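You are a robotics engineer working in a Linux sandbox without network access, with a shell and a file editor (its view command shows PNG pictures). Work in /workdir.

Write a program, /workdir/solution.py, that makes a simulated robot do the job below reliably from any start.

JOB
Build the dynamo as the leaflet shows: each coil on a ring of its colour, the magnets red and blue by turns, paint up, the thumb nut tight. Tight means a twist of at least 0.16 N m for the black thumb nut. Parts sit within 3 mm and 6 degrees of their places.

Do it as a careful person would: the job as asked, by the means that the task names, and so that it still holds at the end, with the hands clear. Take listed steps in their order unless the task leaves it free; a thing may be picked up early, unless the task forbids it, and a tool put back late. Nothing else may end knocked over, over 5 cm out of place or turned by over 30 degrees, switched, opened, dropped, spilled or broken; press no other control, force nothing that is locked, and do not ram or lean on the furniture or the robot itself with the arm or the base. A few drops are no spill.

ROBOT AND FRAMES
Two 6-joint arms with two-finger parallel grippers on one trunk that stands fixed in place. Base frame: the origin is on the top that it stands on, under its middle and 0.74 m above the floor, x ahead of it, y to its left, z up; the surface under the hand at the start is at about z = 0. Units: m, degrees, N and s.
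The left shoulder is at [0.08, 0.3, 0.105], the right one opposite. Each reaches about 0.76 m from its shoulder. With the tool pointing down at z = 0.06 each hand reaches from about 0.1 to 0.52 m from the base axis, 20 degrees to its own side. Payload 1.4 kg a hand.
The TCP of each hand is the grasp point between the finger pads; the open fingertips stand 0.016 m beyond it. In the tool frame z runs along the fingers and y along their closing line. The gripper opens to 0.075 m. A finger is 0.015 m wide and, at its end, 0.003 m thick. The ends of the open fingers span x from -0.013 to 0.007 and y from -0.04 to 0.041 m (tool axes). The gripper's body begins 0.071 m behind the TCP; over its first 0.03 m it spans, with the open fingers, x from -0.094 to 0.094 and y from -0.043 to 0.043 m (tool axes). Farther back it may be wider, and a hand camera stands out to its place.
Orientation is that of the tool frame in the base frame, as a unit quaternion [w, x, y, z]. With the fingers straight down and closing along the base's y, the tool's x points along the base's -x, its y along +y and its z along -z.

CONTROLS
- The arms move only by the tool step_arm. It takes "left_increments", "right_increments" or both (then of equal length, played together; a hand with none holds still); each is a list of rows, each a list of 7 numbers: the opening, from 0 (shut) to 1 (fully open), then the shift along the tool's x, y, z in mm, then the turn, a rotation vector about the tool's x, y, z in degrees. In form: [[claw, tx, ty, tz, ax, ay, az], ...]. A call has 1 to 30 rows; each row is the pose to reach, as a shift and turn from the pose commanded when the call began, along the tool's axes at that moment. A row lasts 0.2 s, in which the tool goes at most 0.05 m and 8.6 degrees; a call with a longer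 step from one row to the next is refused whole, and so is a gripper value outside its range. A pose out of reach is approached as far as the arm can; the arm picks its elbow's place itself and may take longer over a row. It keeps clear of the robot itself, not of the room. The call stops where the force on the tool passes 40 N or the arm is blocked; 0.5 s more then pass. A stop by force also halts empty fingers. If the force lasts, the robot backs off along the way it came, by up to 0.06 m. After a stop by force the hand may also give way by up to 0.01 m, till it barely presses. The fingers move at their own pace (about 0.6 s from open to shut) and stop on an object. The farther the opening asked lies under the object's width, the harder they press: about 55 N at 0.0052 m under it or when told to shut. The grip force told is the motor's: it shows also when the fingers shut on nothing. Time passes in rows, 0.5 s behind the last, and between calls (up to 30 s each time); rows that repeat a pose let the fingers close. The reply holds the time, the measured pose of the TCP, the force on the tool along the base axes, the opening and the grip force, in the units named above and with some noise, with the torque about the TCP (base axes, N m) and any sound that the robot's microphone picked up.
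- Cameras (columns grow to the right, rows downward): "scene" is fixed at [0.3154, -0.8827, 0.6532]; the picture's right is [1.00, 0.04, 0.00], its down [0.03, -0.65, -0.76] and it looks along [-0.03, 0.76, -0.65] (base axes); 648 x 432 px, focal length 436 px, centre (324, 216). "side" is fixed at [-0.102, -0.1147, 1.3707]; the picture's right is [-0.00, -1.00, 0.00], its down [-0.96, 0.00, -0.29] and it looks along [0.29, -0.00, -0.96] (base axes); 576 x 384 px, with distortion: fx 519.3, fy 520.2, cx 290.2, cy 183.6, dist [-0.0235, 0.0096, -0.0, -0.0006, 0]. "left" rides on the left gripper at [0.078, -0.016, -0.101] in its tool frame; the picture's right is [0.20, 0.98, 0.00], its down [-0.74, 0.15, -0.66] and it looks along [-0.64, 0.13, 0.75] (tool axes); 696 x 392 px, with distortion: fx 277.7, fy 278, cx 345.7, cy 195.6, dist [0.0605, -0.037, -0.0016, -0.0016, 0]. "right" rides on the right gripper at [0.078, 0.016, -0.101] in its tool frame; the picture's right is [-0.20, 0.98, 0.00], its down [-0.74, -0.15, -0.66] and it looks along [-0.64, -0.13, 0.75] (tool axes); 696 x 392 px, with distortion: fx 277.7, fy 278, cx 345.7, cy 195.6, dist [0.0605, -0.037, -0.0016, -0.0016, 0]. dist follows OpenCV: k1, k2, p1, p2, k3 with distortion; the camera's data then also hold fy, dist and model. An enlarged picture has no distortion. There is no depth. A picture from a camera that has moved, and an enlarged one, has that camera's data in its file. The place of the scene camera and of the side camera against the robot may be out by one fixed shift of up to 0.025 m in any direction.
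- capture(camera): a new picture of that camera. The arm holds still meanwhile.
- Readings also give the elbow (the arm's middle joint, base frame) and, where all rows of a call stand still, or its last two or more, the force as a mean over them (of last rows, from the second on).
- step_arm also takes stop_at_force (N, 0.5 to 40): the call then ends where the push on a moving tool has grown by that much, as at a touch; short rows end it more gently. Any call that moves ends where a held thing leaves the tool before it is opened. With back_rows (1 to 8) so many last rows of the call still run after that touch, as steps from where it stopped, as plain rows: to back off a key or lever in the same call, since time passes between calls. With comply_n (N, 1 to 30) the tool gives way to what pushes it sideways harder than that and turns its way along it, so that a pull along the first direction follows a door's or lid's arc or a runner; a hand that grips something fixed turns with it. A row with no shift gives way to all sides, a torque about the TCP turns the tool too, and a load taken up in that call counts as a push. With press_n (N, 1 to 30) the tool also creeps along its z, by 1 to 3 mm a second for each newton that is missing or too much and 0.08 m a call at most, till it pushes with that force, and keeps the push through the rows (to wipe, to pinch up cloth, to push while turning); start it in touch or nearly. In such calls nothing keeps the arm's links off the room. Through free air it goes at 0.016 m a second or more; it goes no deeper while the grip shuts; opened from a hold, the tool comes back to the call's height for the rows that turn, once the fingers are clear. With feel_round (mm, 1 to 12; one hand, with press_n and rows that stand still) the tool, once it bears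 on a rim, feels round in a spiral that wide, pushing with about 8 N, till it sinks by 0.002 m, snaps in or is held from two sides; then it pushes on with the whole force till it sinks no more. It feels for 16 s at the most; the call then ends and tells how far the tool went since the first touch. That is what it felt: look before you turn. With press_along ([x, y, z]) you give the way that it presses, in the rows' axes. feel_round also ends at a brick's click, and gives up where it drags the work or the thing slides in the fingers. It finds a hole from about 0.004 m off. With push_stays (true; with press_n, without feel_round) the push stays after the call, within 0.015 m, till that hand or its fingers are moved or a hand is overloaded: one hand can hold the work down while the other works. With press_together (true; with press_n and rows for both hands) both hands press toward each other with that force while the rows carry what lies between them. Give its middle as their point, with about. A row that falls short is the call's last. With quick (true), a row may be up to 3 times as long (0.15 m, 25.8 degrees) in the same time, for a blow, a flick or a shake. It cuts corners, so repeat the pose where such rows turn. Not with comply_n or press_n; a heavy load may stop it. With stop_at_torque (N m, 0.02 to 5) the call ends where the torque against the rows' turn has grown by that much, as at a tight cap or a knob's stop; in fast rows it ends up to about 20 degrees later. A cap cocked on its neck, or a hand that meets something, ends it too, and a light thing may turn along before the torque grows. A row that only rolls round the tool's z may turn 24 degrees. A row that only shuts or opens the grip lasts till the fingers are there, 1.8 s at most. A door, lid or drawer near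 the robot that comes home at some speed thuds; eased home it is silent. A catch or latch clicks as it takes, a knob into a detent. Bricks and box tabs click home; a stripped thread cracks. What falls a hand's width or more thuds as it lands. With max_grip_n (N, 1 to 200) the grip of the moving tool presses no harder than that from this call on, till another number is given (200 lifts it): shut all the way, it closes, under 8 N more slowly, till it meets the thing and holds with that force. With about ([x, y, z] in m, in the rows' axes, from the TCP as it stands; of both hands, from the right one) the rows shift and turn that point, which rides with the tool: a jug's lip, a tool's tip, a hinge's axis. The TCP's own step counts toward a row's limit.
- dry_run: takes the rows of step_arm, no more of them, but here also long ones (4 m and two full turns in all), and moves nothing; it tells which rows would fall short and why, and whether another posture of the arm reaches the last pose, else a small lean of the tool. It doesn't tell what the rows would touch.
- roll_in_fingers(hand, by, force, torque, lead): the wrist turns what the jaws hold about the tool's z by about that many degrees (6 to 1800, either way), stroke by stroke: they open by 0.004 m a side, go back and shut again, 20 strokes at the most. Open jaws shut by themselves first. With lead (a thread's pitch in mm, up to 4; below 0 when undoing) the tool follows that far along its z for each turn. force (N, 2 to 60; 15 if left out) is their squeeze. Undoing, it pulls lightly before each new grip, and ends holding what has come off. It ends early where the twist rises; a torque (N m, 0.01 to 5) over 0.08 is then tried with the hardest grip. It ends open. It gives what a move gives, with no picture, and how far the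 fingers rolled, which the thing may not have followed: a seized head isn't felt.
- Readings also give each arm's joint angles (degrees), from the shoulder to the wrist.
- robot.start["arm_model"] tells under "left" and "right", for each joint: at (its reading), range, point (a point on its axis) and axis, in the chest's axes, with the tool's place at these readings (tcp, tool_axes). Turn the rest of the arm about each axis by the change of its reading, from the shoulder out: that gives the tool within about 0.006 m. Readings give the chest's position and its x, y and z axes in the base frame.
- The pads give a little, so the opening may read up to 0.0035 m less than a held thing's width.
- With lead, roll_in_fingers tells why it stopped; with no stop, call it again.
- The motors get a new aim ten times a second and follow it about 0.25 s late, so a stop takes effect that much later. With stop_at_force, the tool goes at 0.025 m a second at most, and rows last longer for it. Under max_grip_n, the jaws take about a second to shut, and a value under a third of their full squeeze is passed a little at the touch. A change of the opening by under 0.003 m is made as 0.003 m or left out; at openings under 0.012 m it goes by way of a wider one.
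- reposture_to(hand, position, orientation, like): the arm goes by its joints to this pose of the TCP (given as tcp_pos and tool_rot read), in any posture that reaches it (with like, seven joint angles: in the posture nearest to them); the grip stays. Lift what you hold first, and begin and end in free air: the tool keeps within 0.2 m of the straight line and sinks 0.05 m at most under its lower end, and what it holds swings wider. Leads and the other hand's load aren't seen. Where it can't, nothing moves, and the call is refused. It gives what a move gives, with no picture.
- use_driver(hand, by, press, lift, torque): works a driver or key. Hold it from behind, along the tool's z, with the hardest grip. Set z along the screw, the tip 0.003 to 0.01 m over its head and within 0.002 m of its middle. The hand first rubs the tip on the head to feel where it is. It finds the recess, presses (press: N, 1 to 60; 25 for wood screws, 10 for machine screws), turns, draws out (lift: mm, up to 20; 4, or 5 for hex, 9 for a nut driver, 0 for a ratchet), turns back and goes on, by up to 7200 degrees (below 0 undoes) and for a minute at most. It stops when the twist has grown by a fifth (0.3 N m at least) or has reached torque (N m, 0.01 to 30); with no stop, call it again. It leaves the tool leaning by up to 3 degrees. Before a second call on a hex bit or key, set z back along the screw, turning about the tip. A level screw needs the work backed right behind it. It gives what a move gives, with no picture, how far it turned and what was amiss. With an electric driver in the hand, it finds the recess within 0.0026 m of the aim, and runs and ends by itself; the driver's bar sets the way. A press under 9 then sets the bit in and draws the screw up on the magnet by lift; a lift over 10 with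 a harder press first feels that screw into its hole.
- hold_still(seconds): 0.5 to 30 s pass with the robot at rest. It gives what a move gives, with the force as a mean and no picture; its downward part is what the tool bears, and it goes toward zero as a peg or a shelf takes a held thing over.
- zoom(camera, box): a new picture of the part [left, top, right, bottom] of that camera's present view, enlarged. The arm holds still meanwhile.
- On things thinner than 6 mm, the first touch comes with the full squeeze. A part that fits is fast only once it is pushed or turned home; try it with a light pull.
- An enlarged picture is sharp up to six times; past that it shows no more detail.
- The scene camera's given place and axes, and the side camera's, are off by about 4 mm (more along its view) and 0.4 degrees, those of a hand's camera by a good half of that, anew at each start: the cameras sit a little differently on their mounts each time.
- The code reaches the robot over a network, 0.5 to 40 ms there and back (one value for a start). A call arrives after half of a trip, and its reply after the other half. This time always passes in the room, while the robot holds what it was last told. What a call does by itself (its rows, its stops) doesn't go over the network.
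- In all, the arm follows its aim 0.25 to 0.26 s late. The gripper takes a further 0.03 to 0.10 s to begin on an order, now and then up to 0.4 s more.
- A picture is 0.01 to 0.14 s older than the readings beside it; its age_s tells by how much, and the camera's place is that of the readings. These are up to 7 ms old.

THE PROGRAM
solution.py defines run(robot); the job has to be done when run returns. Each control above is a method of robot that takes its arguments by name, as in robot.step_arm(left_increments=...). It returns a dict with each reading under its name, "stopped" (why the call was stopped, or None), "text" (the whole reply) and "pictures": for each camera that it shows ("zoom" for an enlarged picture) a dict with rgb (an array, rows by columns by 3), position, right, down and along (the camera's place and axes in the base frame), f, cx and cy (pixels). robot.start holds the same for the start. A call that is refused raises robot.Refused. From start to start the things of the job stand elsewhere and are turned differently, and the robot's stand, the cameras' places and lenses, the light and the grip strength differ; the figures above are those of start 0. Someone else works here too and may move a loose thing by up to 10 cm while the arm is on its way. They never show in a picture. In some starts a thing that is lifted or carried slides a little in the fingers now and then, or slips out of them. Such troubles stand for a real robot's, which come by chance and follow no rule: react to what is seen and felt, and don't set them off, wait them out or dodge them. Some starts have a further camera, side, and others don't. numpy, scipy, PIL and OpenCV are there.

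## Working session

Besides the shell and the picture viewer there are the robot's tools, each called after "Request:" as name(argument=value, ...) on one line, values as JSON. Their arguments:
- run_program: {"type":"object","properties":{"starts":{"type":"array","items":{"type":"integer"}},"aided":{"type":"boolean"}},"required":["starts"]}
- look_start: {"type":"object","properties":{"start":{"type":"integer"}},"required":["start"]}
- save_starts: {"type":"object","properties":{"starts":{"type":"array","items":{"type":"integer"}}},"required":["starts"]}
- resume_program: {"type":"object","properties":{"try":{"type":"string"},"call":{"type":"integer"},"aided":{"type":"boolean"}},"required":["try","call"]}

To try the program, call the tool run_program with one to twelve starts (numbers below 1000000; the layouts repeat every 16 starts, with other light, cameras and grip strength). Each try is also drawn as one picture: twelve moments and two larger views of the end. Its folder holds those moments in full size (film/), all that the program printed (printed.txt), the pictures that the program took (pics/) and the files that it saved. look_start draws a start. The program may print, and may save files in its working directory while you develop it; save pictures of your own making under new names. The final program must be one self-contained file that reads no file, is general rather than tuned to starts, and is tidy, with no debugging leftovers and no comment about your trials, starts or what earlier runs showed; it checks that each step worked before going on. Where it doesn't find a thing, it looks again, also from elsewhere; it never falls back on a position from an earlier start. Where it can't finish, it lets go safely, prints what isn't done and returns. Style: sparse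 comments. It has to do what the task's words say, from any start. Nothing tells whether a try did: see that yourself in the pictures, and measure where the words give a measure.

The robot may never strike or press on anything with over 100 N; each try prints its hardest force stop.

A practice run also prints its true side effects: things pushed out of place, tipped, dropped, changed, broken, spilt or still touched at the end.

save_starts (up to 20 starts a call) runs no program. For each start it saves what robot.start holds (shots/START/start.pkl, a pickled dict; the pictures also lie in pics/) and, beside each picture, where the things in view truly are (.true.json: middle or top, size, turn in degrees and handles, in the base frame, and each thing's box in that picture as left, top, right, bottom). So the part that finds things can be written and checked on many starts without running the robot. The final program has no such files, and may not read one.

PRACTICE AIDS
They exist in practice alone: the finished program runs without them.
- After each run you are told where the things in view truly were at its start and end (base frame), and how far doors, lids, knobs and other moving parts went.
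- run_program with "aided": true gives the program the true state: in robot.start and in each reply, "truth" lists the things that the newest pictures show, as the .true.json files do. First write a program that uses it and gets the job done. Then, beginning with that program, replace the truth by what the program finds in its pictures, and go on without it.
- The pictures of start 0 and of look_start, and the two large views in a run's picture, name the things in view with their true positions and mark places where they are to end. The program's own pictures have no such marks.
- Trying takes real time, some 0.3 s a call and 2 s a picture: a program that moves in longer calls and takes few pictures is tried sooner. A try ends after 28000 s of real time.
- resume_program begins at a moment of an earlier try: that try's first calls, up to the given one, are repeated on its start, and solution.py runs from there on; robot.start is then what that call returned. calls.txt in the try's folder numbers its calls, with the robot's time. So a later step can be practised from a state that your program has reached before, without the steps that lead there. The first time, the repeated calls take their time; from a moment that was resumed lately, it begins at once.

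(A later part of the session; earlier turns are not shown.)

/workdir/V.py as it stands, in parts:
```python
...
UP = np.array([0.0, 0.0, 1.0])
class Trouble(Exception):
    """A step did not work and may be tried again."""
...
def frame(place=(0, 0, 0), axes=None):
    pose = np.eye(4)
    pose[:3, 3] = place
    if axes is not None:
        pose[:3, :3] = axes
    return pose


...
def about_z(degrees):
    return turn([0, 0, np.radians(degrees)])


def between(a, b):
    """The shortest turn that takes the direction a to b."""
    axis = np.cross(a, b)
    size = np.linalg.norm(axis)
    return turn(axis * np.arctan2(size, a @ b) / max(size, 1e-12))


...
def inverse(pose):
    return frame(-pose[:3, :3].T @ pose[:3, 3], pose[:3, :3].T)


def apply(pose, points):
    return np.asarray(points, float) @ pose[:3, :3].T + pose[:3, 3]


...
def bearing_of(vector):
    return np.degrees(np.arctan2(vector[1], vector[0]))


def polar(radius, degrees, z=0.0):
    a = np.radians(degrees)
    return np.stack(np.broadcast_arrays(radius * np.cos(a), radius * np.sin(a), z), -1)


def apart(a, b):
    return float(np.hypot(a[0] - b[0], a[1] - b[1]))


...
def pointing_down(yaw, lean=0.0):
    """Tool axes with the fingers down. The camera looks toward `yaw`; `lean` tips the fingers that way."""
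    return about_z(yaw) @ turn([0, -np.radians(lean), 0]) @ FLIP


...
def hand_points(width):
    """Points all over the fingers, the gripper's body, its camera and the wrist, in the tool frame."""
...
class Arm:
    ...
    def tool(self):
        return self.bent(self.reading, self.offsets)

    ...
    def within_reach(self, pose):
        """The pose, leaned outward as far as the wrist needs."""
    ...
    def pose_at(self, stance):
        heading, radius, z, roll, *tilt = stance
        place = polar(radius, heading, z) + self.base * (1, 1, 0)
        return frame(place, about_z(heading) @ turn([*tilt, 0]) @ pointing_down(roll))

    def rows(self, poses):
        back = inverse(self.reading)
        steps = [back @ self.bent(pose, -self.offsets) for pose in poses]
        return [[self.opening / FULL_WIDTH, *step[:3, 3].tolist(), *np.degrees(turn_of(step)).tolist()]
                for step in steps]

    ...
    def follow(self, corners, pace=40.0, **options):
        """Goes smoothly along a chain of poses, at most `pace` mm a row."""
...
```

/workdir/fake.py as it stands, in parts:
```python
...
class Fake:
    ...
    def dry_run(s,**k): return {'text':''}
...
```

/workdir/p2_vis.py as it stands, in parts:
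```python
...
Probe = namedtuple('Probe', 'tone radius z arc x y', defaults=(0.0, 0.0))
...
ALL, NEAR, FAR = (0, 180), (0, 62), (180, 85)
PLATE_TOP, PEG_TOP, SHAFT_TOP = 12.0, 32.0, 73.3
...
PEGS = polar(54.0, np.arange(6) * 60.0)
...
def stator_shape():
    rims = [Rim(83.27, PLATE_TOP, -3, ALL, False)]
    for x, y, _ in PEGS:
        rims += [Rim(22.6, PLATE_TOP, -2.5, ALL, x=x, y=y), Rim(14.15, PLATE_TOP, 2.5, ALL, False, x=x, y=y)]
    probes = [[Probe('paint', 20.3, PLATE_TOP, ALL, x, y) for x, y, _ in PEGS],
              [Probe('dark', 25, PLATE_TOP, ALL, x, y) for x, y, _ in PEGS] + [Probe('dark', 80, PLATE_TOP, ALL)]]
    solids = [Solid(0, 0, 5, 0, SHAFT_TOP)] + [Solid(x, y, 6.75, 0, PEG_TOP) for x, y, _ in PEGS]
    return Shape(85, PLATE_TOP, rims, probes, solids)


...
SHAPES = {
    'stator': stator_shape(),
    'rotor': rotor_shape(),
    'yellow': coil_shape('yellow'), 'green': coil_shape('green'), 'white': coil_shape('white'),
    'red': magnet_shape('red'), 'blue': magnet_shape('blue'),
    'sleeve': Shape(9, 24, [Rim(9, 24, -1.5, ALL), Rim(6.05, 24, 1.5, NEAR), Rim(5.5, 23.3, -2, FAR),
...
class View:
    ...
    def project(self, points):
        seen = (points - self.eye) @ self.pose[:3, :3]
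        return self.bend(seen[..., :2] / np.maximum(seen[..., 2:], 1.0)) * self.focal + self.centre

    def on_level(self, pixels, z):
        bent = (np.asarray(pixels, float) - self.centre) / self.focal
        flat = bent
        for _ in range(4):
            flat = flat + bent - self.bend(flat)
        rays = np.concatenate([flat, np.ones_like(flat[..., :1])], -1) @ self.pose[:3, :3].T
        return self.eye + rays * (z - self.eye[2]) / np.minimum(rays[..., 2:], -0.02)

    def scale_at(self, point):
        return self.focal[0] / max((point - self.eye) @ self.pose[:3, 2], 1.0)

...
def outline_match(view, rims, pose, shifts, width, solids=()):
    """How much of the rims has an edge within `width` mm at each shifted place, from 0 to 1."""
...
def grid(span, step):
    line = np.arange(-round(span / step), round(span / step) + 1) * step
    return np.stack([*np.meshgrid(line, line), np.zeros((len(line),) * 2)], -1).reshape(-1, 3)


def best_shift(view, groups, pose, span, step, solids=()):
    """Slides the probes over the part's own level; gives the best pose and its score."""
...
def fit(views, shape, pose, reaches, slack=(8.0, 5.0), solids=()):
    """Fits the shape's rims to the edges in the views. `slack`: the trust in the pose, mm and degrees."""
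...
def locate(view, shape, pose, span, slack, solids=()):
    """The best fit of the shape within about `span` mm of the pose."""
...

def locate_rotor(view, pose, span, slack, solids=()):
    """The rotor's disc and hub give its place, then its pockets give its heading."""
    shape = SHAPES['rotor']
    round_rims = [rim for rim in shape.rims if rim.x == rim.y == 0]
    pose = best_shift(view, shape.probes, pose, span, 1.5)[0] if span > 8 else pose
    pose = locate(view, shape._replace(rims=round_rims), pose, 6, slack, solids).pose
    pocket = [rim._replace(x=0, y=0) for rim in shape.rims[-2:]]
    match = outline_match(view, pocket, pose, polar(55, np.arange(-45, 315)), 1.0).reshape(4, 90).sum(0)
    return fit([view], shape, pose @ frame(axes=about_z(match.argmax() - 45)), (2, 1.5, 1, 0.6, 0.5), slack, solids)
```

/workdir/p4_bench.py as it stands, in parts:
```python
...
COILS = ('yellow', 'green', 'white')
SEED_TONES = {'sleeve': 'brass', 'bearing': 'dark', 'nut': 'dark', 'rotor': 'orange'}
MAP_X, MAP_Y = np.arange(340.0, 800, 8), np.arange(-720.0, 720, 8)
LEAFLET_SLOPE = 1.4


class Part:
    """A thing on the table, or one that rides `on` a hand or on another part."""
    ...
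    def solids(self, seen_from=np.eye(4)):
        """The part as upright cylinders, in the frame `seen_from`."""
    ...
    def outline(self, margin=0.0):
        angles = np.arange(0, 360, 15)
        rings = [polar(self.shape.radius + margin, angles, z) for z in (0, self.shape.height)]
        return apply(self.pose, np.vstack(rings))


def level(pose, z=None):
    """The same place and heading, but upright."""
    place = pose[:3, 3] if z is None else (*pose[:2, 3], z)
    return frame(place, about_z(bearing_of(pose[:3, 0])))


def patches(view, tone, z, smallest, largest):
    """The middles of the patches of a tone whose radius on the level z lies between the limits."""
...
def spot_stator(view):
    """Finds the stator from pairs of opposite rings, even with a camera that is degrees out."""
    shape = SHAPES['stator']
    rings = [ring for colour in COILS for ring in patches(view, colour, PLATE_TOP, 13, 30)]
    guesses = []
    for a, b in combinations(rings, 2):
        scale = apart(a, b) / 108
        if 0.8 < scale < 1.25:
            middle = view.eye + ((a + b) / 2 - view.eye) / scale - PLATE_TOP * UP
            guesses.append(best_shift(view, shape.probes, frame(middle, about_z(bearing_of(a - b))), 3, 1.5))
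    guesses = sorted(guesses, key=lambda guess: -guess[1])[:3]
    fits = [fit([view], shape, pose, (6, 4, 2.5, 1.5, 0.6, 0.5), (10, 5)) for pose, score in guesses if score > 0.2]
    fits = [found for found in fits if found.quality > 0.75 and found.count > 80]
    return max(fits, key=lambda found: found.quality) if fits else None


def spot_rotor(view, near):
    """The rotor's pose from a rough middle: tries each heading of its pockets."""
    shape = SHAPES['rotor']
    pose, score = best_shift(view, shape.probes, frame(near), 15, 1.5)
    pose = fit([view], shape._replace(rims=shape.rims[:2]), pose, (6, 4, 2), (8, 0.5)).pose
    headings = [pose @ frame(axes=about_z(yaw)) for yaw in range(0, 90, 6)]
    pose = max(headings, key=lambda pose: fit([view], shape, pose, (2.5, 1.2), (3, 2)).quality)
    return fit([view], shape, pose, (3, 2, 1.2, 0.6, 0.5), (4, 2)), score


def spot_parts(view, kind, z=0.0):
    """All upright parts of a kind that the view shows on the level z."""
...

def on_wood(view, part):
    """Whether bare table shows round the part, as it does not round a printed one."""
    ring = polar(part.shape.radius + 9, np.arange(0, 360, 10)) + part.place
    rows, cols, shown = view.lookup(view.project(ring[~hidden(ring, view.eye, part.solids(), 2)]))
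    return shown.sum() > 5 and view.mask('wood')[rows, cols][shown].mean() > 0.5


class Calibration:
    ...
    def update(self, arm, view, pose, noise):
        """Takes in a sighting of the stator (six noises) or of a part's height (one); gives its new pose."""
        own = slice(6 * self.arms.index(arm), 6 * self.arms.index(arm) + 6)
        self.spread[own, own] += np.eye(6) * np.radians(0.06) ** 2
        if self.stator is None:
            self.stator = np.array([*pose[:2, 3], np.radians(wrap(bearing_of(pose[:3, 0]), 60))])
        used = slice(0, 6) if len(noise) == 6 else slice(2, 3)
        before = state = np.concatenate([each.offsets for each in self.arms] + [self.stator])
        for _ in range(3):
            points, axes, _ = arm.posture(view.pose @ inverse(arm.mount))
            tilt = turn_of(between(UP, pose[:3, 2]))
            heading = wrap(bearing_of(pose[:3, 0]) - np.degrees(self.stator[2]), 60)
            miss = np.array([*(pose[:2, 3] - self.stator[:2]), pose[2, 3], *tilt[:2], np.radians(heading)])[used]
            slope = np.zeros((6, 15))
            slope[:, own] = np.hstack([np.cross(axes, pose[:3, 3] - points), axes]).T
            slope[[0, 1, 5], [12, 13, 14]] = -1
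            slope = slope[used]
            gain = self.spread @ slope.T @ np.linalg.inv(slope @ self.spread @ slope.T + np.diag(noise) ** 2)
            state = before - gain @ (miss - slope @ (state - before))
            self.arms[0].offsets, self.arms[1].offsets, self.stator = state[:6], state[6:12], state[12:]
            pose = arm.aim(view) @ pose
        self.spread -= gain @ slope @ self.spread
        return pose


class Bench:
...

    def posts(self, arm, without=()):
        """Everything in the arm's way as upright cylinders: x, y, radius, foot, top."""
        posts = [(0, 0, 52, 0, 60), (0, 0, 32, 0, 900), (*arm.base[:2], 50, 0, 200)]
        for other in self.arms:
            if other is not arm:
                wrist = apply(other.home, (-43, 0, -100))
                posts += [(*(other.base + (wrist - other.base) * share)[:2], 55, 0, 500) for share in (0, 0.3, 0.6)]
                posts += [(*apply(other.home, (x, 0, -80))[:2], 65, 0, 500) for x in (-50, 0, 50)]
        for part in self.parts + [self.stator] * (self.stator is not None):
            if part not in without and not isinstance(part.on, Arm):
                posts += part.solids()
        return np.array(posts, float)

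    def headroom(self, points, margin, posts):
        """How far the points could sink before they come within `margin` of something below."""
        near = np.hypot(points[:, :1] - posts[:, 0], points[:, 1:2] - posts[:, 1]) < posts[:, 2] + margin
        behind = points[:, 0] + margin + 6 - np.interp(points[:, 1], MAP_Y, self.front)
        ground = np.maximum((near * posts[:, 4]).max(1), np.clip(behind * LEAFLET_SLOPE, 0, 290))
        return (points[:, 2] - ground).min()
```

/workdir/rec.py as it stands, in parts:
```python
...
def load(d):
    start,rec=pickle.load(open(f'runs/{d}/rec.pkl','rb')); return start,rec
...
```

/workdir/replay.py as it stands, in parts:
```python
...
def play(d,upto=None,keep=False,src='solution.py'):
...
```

```bash
cd /workdir
python3 - <<'E'
s=open('p2_vis.py').read()
s=s[:s.index("def locate_rotor")]
s+='''def locate_wheel(view, shape, pose, span, slack, solids=()):
    """For the stator and the rotor: the rims round the axis give the place, then the others the heading."""
    hub = [rim for rim in shape.rims if rim.x == rim.y == 0]
    first = [rim for rim in shape.rims if rim.x > 0 and abs(rim.y) < 1]
    count = (len(shape.rims) - len(hub)) // len(first)
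    if span > 8:
        pose = best_shift(view, shape.probes[-2:], pose, span, max(span / 30, 1.5), solids)[0]
    pose = locate(view, shape._replace(rims=[rim._replace(plain=True) for rim in hub]), pose, 7, slack, solids).pose
    headings = np.arange(360) - 180 // count
    match = outline_match(view, [rim._replace(x=0, y=0) for rim in first], pose, polar(first[0].x, headings), 1.0)
    pose = pose @ frame(axes=about_z(headings[match.reshape(count, -1).sum(0).argmax()]))
    return fit([view], shape, pose, (2, 1.5, 1, 0.6, 0.5), slack, solids)


def find(view, kind, pose, span, slack, solids=()):
    search = locate_wheel if kind in ('stator', 'rotor') else locate
    return search(view, SHAPES[kind], pose, span, slack, solids)
'''
s=s.replace("""              [Probe('dark', 25, PLATE_TOP, ALL, x, y) for x, y, _ in PEGS] + [Probe('dark', 80, PLATE_TOP, ALL)]]
""","""              [Probe('dark', 25, PLATE_TOP, ALL, x, y) for x, y, _ in PEGS],
              [Probe('dark', 80, PLATE_TOP, ALL)], [Probe('-dark', 88, PLATE_TOP, FAR), Probe('-dark', 90, 0, NEAR)]]
""")
open('p2_vis.py','w').write(s)

s=open('p4_bench.py').read()
a=s.index("def spot_rotor"); b=s.index("def on_wood")
s=s[:a]+'''def spot_parts(view, kind):
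    """All parts of a kind that the view shows standing on the table."""
    shape = SHAPES[kind]
    top = shape.height
    found = []
    for middle in patches(view, SEED_TONES.get(kind, kind), top, 0.55 * shape.radius, 1.3 * shape.radius + 12):
        pose, score = best_shift(view, shape.probes, frame(middle - top * UP), 13.5, 1.5)
        if score < 0.3:
            continue
        fitted = find(view, kind, pose, 4, (4, 2) if kind == 'rotor' else (3, 0.5))
        if fitted.quality > 0.55 and fitted.count > 12:
            place = view.on_level(view.project(fitted.pose[:3, 3] + top * UP), top) - top * UP
            doubt = 1 / (view.scale_at(place) * score * fitted.quality)
            found.append(Part(kind, frame(place, level(fitted.pose)[:3, :3]), doubt))
    return found


'''+s[b:]
s=s.replace("guesses.append(best_shift(view, shape.probes, frame","guesses.append(best_shift(view, shape.probes[:2], frame")
s=s.replace('''        """Takes in a sighting of the stator (six noises) or of a part's height (one); gives its new pose."""''',
'''        """Takes in a sighting of the stator's foot, or of what says as much; gives its new pose.

        `noise` is for x, y, z, the two tilts and the heading; infinite where the sighting tells nothing.
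        """''')
s=s.replace("used = slice(0, 6) if len(noise) == 6 else slice(2, 3)","used = np.isfinite(noise)")
s=s.replace("np.diag(noise) ** 2)","np.diag(np.array(noise)[used]) ** 2)")
a=s.index("    def posts(self")
s=s[:a]+'''    def posts(self, arm, without=()):
        """The things and the parked arm as upright cylinders: x, y, radius, foot, top."""
        posts = []
        for other in self.arms:
            if other is not arm:
                wrist = apply(other.home, (-43, 0, -100))
                posts += [(*(other.base + (wrist - other.base) * share)[:2], 55, 0, 500) for share in (0, 0.3, 0.6)]
                posts += [(*apply(other.home, (x, 0, -80))[:2], 65, 0, 500) for x in (-50, 0, 50)]
        for part in self.parts + [self.stator] * (self.stator is not None):
            if part not in without and not isinstance(part.on, Arm):
                posts += part.solids()
        return np.array(posts, float)

    def headroom(self, points, margin, posts, floor=0.0):
        """How far the points could sink before they come within `margin` of something below."""
        near = np.hypot(points[:, :1] - posts[:, 0], points[:, 1:2] - posts[:, 1]) < posts[:, 2] + margin
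        behind = points[:, 0] + margin + 6 - np.interp(points[:, 1], MAP_Y, self.front)
        ground = np.maximum((near * posts[:, 4]).max(1), np.clip(behind * LEAFLET_SLOPE, floor, 290))
        return (points[:, 2] - ground).min()

    def beyond_robot(self, place):
        """The place, moved ahead till a hand there is well clear of the mast and the arms' bases."""
        x, y, z = place
        for post_x, post_y, _ in [(0, 0, 0)] + [arm.base for arm in self.arms]:
            x = max(x, post_x + np.sqrt(max(ROBOT_ZONE ** 2 - (y - post_y) ** 2, 0)))
        return np.array([x, y, z])

    def free_spots(self, part, arms):
        """Places on the table with room for the part, the handiest for these arms first."""
        posts = self.posts(arms[0], [part])
        spots = grid(480, 15) + (480, 0, 0)
        room = (np.hypot(spots[:, :1] - posts[:, 0], spots[:, 1:2] - posts[:, 1]) - posts[:, 2]).min(1)
        room = np.minimum(room, np.interp(spots[:, 1], MAP_Y, self.front) - spots[:, 0] - 40) - part.shape.radius
        strain = sum(np.maximum(abs(np.linalg.norm((spots - arm.base)[:, :2], axis=1) - 320) - 80, 0) for arm in arms)
        costs = strain + 6 * np.maximum(45 - room, 0) + 0.1 * np.linalg.norm(spots - part.place, axis=1)
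        costs += np.maximum(190 - spots[:, 0], 0)
        costs[(room < 15) | (spots[:, 0] < 110 + part.shape.radius)] = np.inf
        return spots[np.argsort(costs)[:min(40, np.isfinite(costs).sum())]]

    def solids_round(self, part, pose):
        others = [other for other in self.parts + [self.stator] if other is not part
                  and not isinstance(other.on, Arm) and apart(other.place, pose[:3, 3]) < 200]
        return [solid for other in others for solid in other.solids(pose)]
'''
s=s.replace("LEAFLET_SLOPE = 1.4\n","LEAFLET_SLOPE = 1.4\nROBOT_ZONE = 205.0\n")
open('p4_bench.py','w').write(s)
E
cat > p5_move.py <<'E'
# How high above a part's foot the fingertips take it, how wide it is there, how the hand may lean
# when it mounts the part, and the opening with which the fingertips can press on the part's top.
Hold = namedtuple('Hold', 'bite width leans straddle')
HOLDS = {'sleeve': Hold(9, 18, (0, 8, 16), 13), 'bearing': Hold(2.8, 30, (0, 8), 19),
         'rotor': Hold(11, 42, (0, 8, 16), 33), 'nut': Hold(4.5, 32, (0,), 19),
         **dict.fromkeys(COILS, Hold(4, 36, (0, 8, 16), 24)), **dict.fromkeys(MAGNETS, Hold(8.5, 25, (0, 8), 13))}


def raised(pose, mm):
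    return frame(UP * mm) @ pose


def grasp_at(arm, foot, hold, roll, lean):
    axes = pointing_down(bearing_of(foot - arm.base) + roll, lean)
    tilt = np.radians(lean)
    return frame(foot + UP * (hold.bite + 5 * np.cos(tilt) + 7 * abs(np.sin(tilt))) - 11 * axes[:, 2], axes)


def carrying(part, tool, goal):
    """The pose of the tool, turned as little as can be from `tool`, that brings the held part to the goal."""
    axes = between(tool[:3, :3] @ part.local[:3, 2], goal[:3, 2]) @ tool[:3, :3]
    return frame(goal[:3, 3] - axes @ part.local[:3, 3], axes)


class Mover:
    """Plans grasps and takes the hands about, one at a time, while the other arm is parked."""

    def __init__(self, robot, bench):
        self.robot, self.bench, self.arms = robot, bench, bench.arms

    def travel(self, arm, goal):
        for other in self.arms:
            if other is not arm:
                self.park(other)
        arm.parked = False
        self.move(arm, goal)

    def park(self, arm):
        if not arm.parked:
            self.move(arm, arm.home)
            arm.parked = True

    def way_out(self, arm, stance):
        place = self.bench.beyond_robot(arm.pose_at(stance)[:3, 3])
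        return np.array([bearing_of(place - arm.base), apart(place, arm.base), *stance[2:]])

    def routes(self, arm, first, last):
        """Chains of stances from the first to the last: the straight one, then detours."""
        def leg(a, b, timing=1.0, bulge=0.0):
            span = abs(b - a)
            shares = np.linspace(0, 1, int(max(span[0] / 2, span[1] / 14, span[3] / 5)) + 2)
            stances = a + (b - a) * shares[:, None]
            stances[:, 3] = a[3] + (b - a)[3] * (shares ** timing if timing > 0 else 1 - (1 - shares) ** -timing)
            stances[:, 1] += bulge * np.sin(np.pi * shares)
            return stances

        if (abs(last - first)[[0, 1, 3]] < (6, 35, 25)).all():
            yield leg(first, last)
            return
        out, back = self.way_out(arm, first), self.way_out(arm, last)
        for timing, bulge in ((1, 0), (3, 0), (-3, 0), (1, -70), (1, 70)):
            middle = [self.way_out(arm, stance) for stance in leg(out, back, timing, bulge)]
            yield np.vstack([leg(first, out), middle, leg(back, last)])

    def move(self, arm, goal):
        """Goes to a pose, no higher than the things on the way need."""
        goal = arm.within_reach(goal)
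        first, last = arm.stance(arm.tool), arm.stance(goal)
        points = np.vstack([hand_points(round(width)) for width in (arm.width, max(arm.opening, arm.width))])
        if arm.load is not None:
            points = np.vstack([points, apply(inverse(arm.tool), arm.load.outline())])
        posts = self.bench.posts(arm)
        floor = 19.0 if apart(goal[:3, 3], arm.tool[:3, 3]) > 40 else 0.0
        options = []
        for stances in self.routes(arm, first, last):
            rooms = np.array([self.bench.headroom(apply(arm.pose_at(stance), points), 10, posts, floor)
                              for stance in stances])
            heights = stances[:, 2] + np.maximum(11 - rooms, 0)
            options.append((heights.max() + 15 * len(options), stances, heights))
            if heights.max() < max(first[2], last[2], 125) + 1:
                break
        _, stances, heights = min(options, key=lambda option: option[0])
        way = np.append(0, np.cumsum(np.linalg.norm(np.diff(stances[:, [0, 1, 3]] * (6, 1, 1), axis=0), axis=1)))
        stances[:, 2] = (np.minimum(heights, 190) - 0.7 * abs(way[:, None] - way)).max(1)
        arm.follow([arm.within_reach(arm.pose_at(stance)) for stance in stances] + [goal])
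        arm.check_hold()
        if arm.stopped or np.linalg.norm(arm.tool[:3, 3] - goal[:3, 3]) > 20:
            raise Trouble(f'the {arm.name} arm did not get through')

    def grasps(self, arm, foot, part, lean, rise, near_roll=0.0):
        """The ways round for the hand to hold the part at `foot`, as cost and pose, the best first."""
        hold = HOLDS[part.kind]
        posts = self.bench.posts(arm, [part])
        points = hand_points(round(hold.width + 12))
        options = []
        for roll in range(-110, 111, 10):
            pose = grasp_at(arm, foot, hold, roll, lean)
            spare = min(arm.spare(pose), arm.spare(raised(pose, rise)))
            if spare > 2.5:
                world = apply(raised(pose, 5), points)
                room = [cost for margin, cost in ((14, 0), (9, 1.5), (5, 4), (2, 10))
                        if self.bench.headroom(world, margin, posts) > 0]
                if room:
                    cost = room[0] + max(7 - spare, 0) / 2 + abs(roll) / 120 + abs(roll - near_roll) / 120
                    options.append((cost, pose))
        return sorted(options, key=lambda option: option[0])

    def best_grasp(self, arm, foot, part, lean, rise=20.0, near_roll=0.0):
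        for cost, pose in self.grasps(arm, foot, part, lean, rise, near_roll):
            if self.clear_of_robot(arm, pose):
                return cost, pose
        return np.inf, None

    def clear_of_robot(self, arm, pose):
        """Asks the robot whether its own body is in the way of a pose near it, with some play."""
        over = arm.stance(raised(pose, 45))
        out = self.way_out(arm, over)
        if abs(out - over).max() < 1e-6:
            return True
        other = next(other for other in self.arms if other is not arm)
        back = frame(pose[:3, 3] - self.bench.beyond_robot(pose[:3, 3]))
        back[:3, 3] *= 4 / np.linalg.norm(back[:3, 3])
        poses = [arm.tool, arm.pose_at((arm.stance(arm.tool) + out) / 2)]
        poses += [arm.pose_at(stance) for stance in np.linspace(out, over, 3)] + [pose, back @ pose]
        reply = self.robot.dry_run(**{arm.name + '_increments': arm.rows(poses),
                                      other.name + '_increments': other.rows([other.home] * len(poses))})
        return 'fall short' not in reply['text']
E
git init -q . 2>/dev/null; cat > .gitignore <<'E'
*
!*.py
!*.md
!*.sh
E
git add -A; git commit -qm wip; git mv p5_job.py p7_job.py; cat x_survey.py t_survey.py
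```

```text
def run(robot):
    arms={n:Arm(robot,n) for n in ('right','left')}
    for n,heads in (('right',(-35,-5,25,55)),('left',(-60,-30))):
        a=arms[n]
        def go(st):
            s0=a.stance(a.tool); st=np.array(st,float)
            a.follow([a.within_reach(a.pose_at(s0+(st-s0)*k)) for k in np.linspace(0,1,12)[1:]])
            say('miss',a.stance(a.tool)-st,a.spare(a.tool))
        for k,hd in enumerate(heads):
            go((hd,290,140,90,0,0)); a.look()
            m=a.mount.copy(); ok=a.find_fingertips(); say('tips',ok,a.mount[:3,3]-m[:3,3])
        if n=='right':
            for st in ((55,100,30,0,0,0),(55,100,30,100,0,0),(55,140,30,0,0,0),(100,260,30,0,0,0),(100,300,30,0,0,0),(0,500,30,0,0,0)):
                r=robot.dry_run(right_increments=a.rows([a.pose_at(st)])); say('dry',st,a.spare(a.pose_at(st)),{k:v for k,v in r.items()})
        go((0,250,140,0,0,0))
from V import *
import V,rec,sys,time
from truth import truth
from lm import montage
np.set_printoptions(precision=1,suppress=True,linewidth=200)
ims=[]
for d in sys.argv[1:]:
    R=rec.Replay(d); arms=[Arm(R,'right'),Arm(R,'left')]; cal=Calibration(arms); views=[]; t0=time.time()
    while R.i<len(R.rec):
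        n,k,r=R.rec[R.i]
        if n=='step_arm':
            R.i+=1
            for a in arms: a.note(r)
        elif n=='capture':
            a=arms[k['camera']=='left']; v=a.look(); views.append((a,v))
        elif n=='zoom':
            a=arms[k['camera']=='left']; m=a.mount.copy(); ok=a.find_fingertips()
            if not ok or np.abs(a.mount-m).max()>.2: print('tips',a.name,ok,a.mount[:3,3]-m[:3,3])
        else: R.i+=1
    for a,v in views:
        a.aim(v); a.mask_hand(v); f=spot_stator(v)
        if f: p=cal.update(a,v,f.pose,[.7,.7,.7,.005,.005,.005]); print('  stator',a.name,round(f.quality,2),f.count,f.pose[:3,3],np.degrees(turn_of(f.pose)),'->',p[:3,3])
    print('  offsets',np.degrees(arms[0].offsets),np.degrees(arms[1].offsets),cal.stator[:2])
    for a,v in views: a.aim(v)
    B=Bench(arms); B.stator=Part('stator',cal.stator_pose()); vs=[v for a,v in views]; t1=time.time(); B.map_leaflet(vs); B.take_in(vs)
    T=truth(int(d.split('start')[1])); out=[]
    for p in B.parts:
        e=min(apart(p.place,t[1:]) for t in T if t[0]==p.kind); out.append(f'{p.kind} {e:.0f} ({p.doubt:.1f})')
    print(d,f'{t1-t0:.1f}s {time.time()-t1:.1f}s','missing',B.missing(),', '.join(out)); print('   front',B.front[::8].astype(int),[t for t in T if t[0]=='leaflet'])bash: git: command not found
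bash: git: command not found
bash: git: command not found
```

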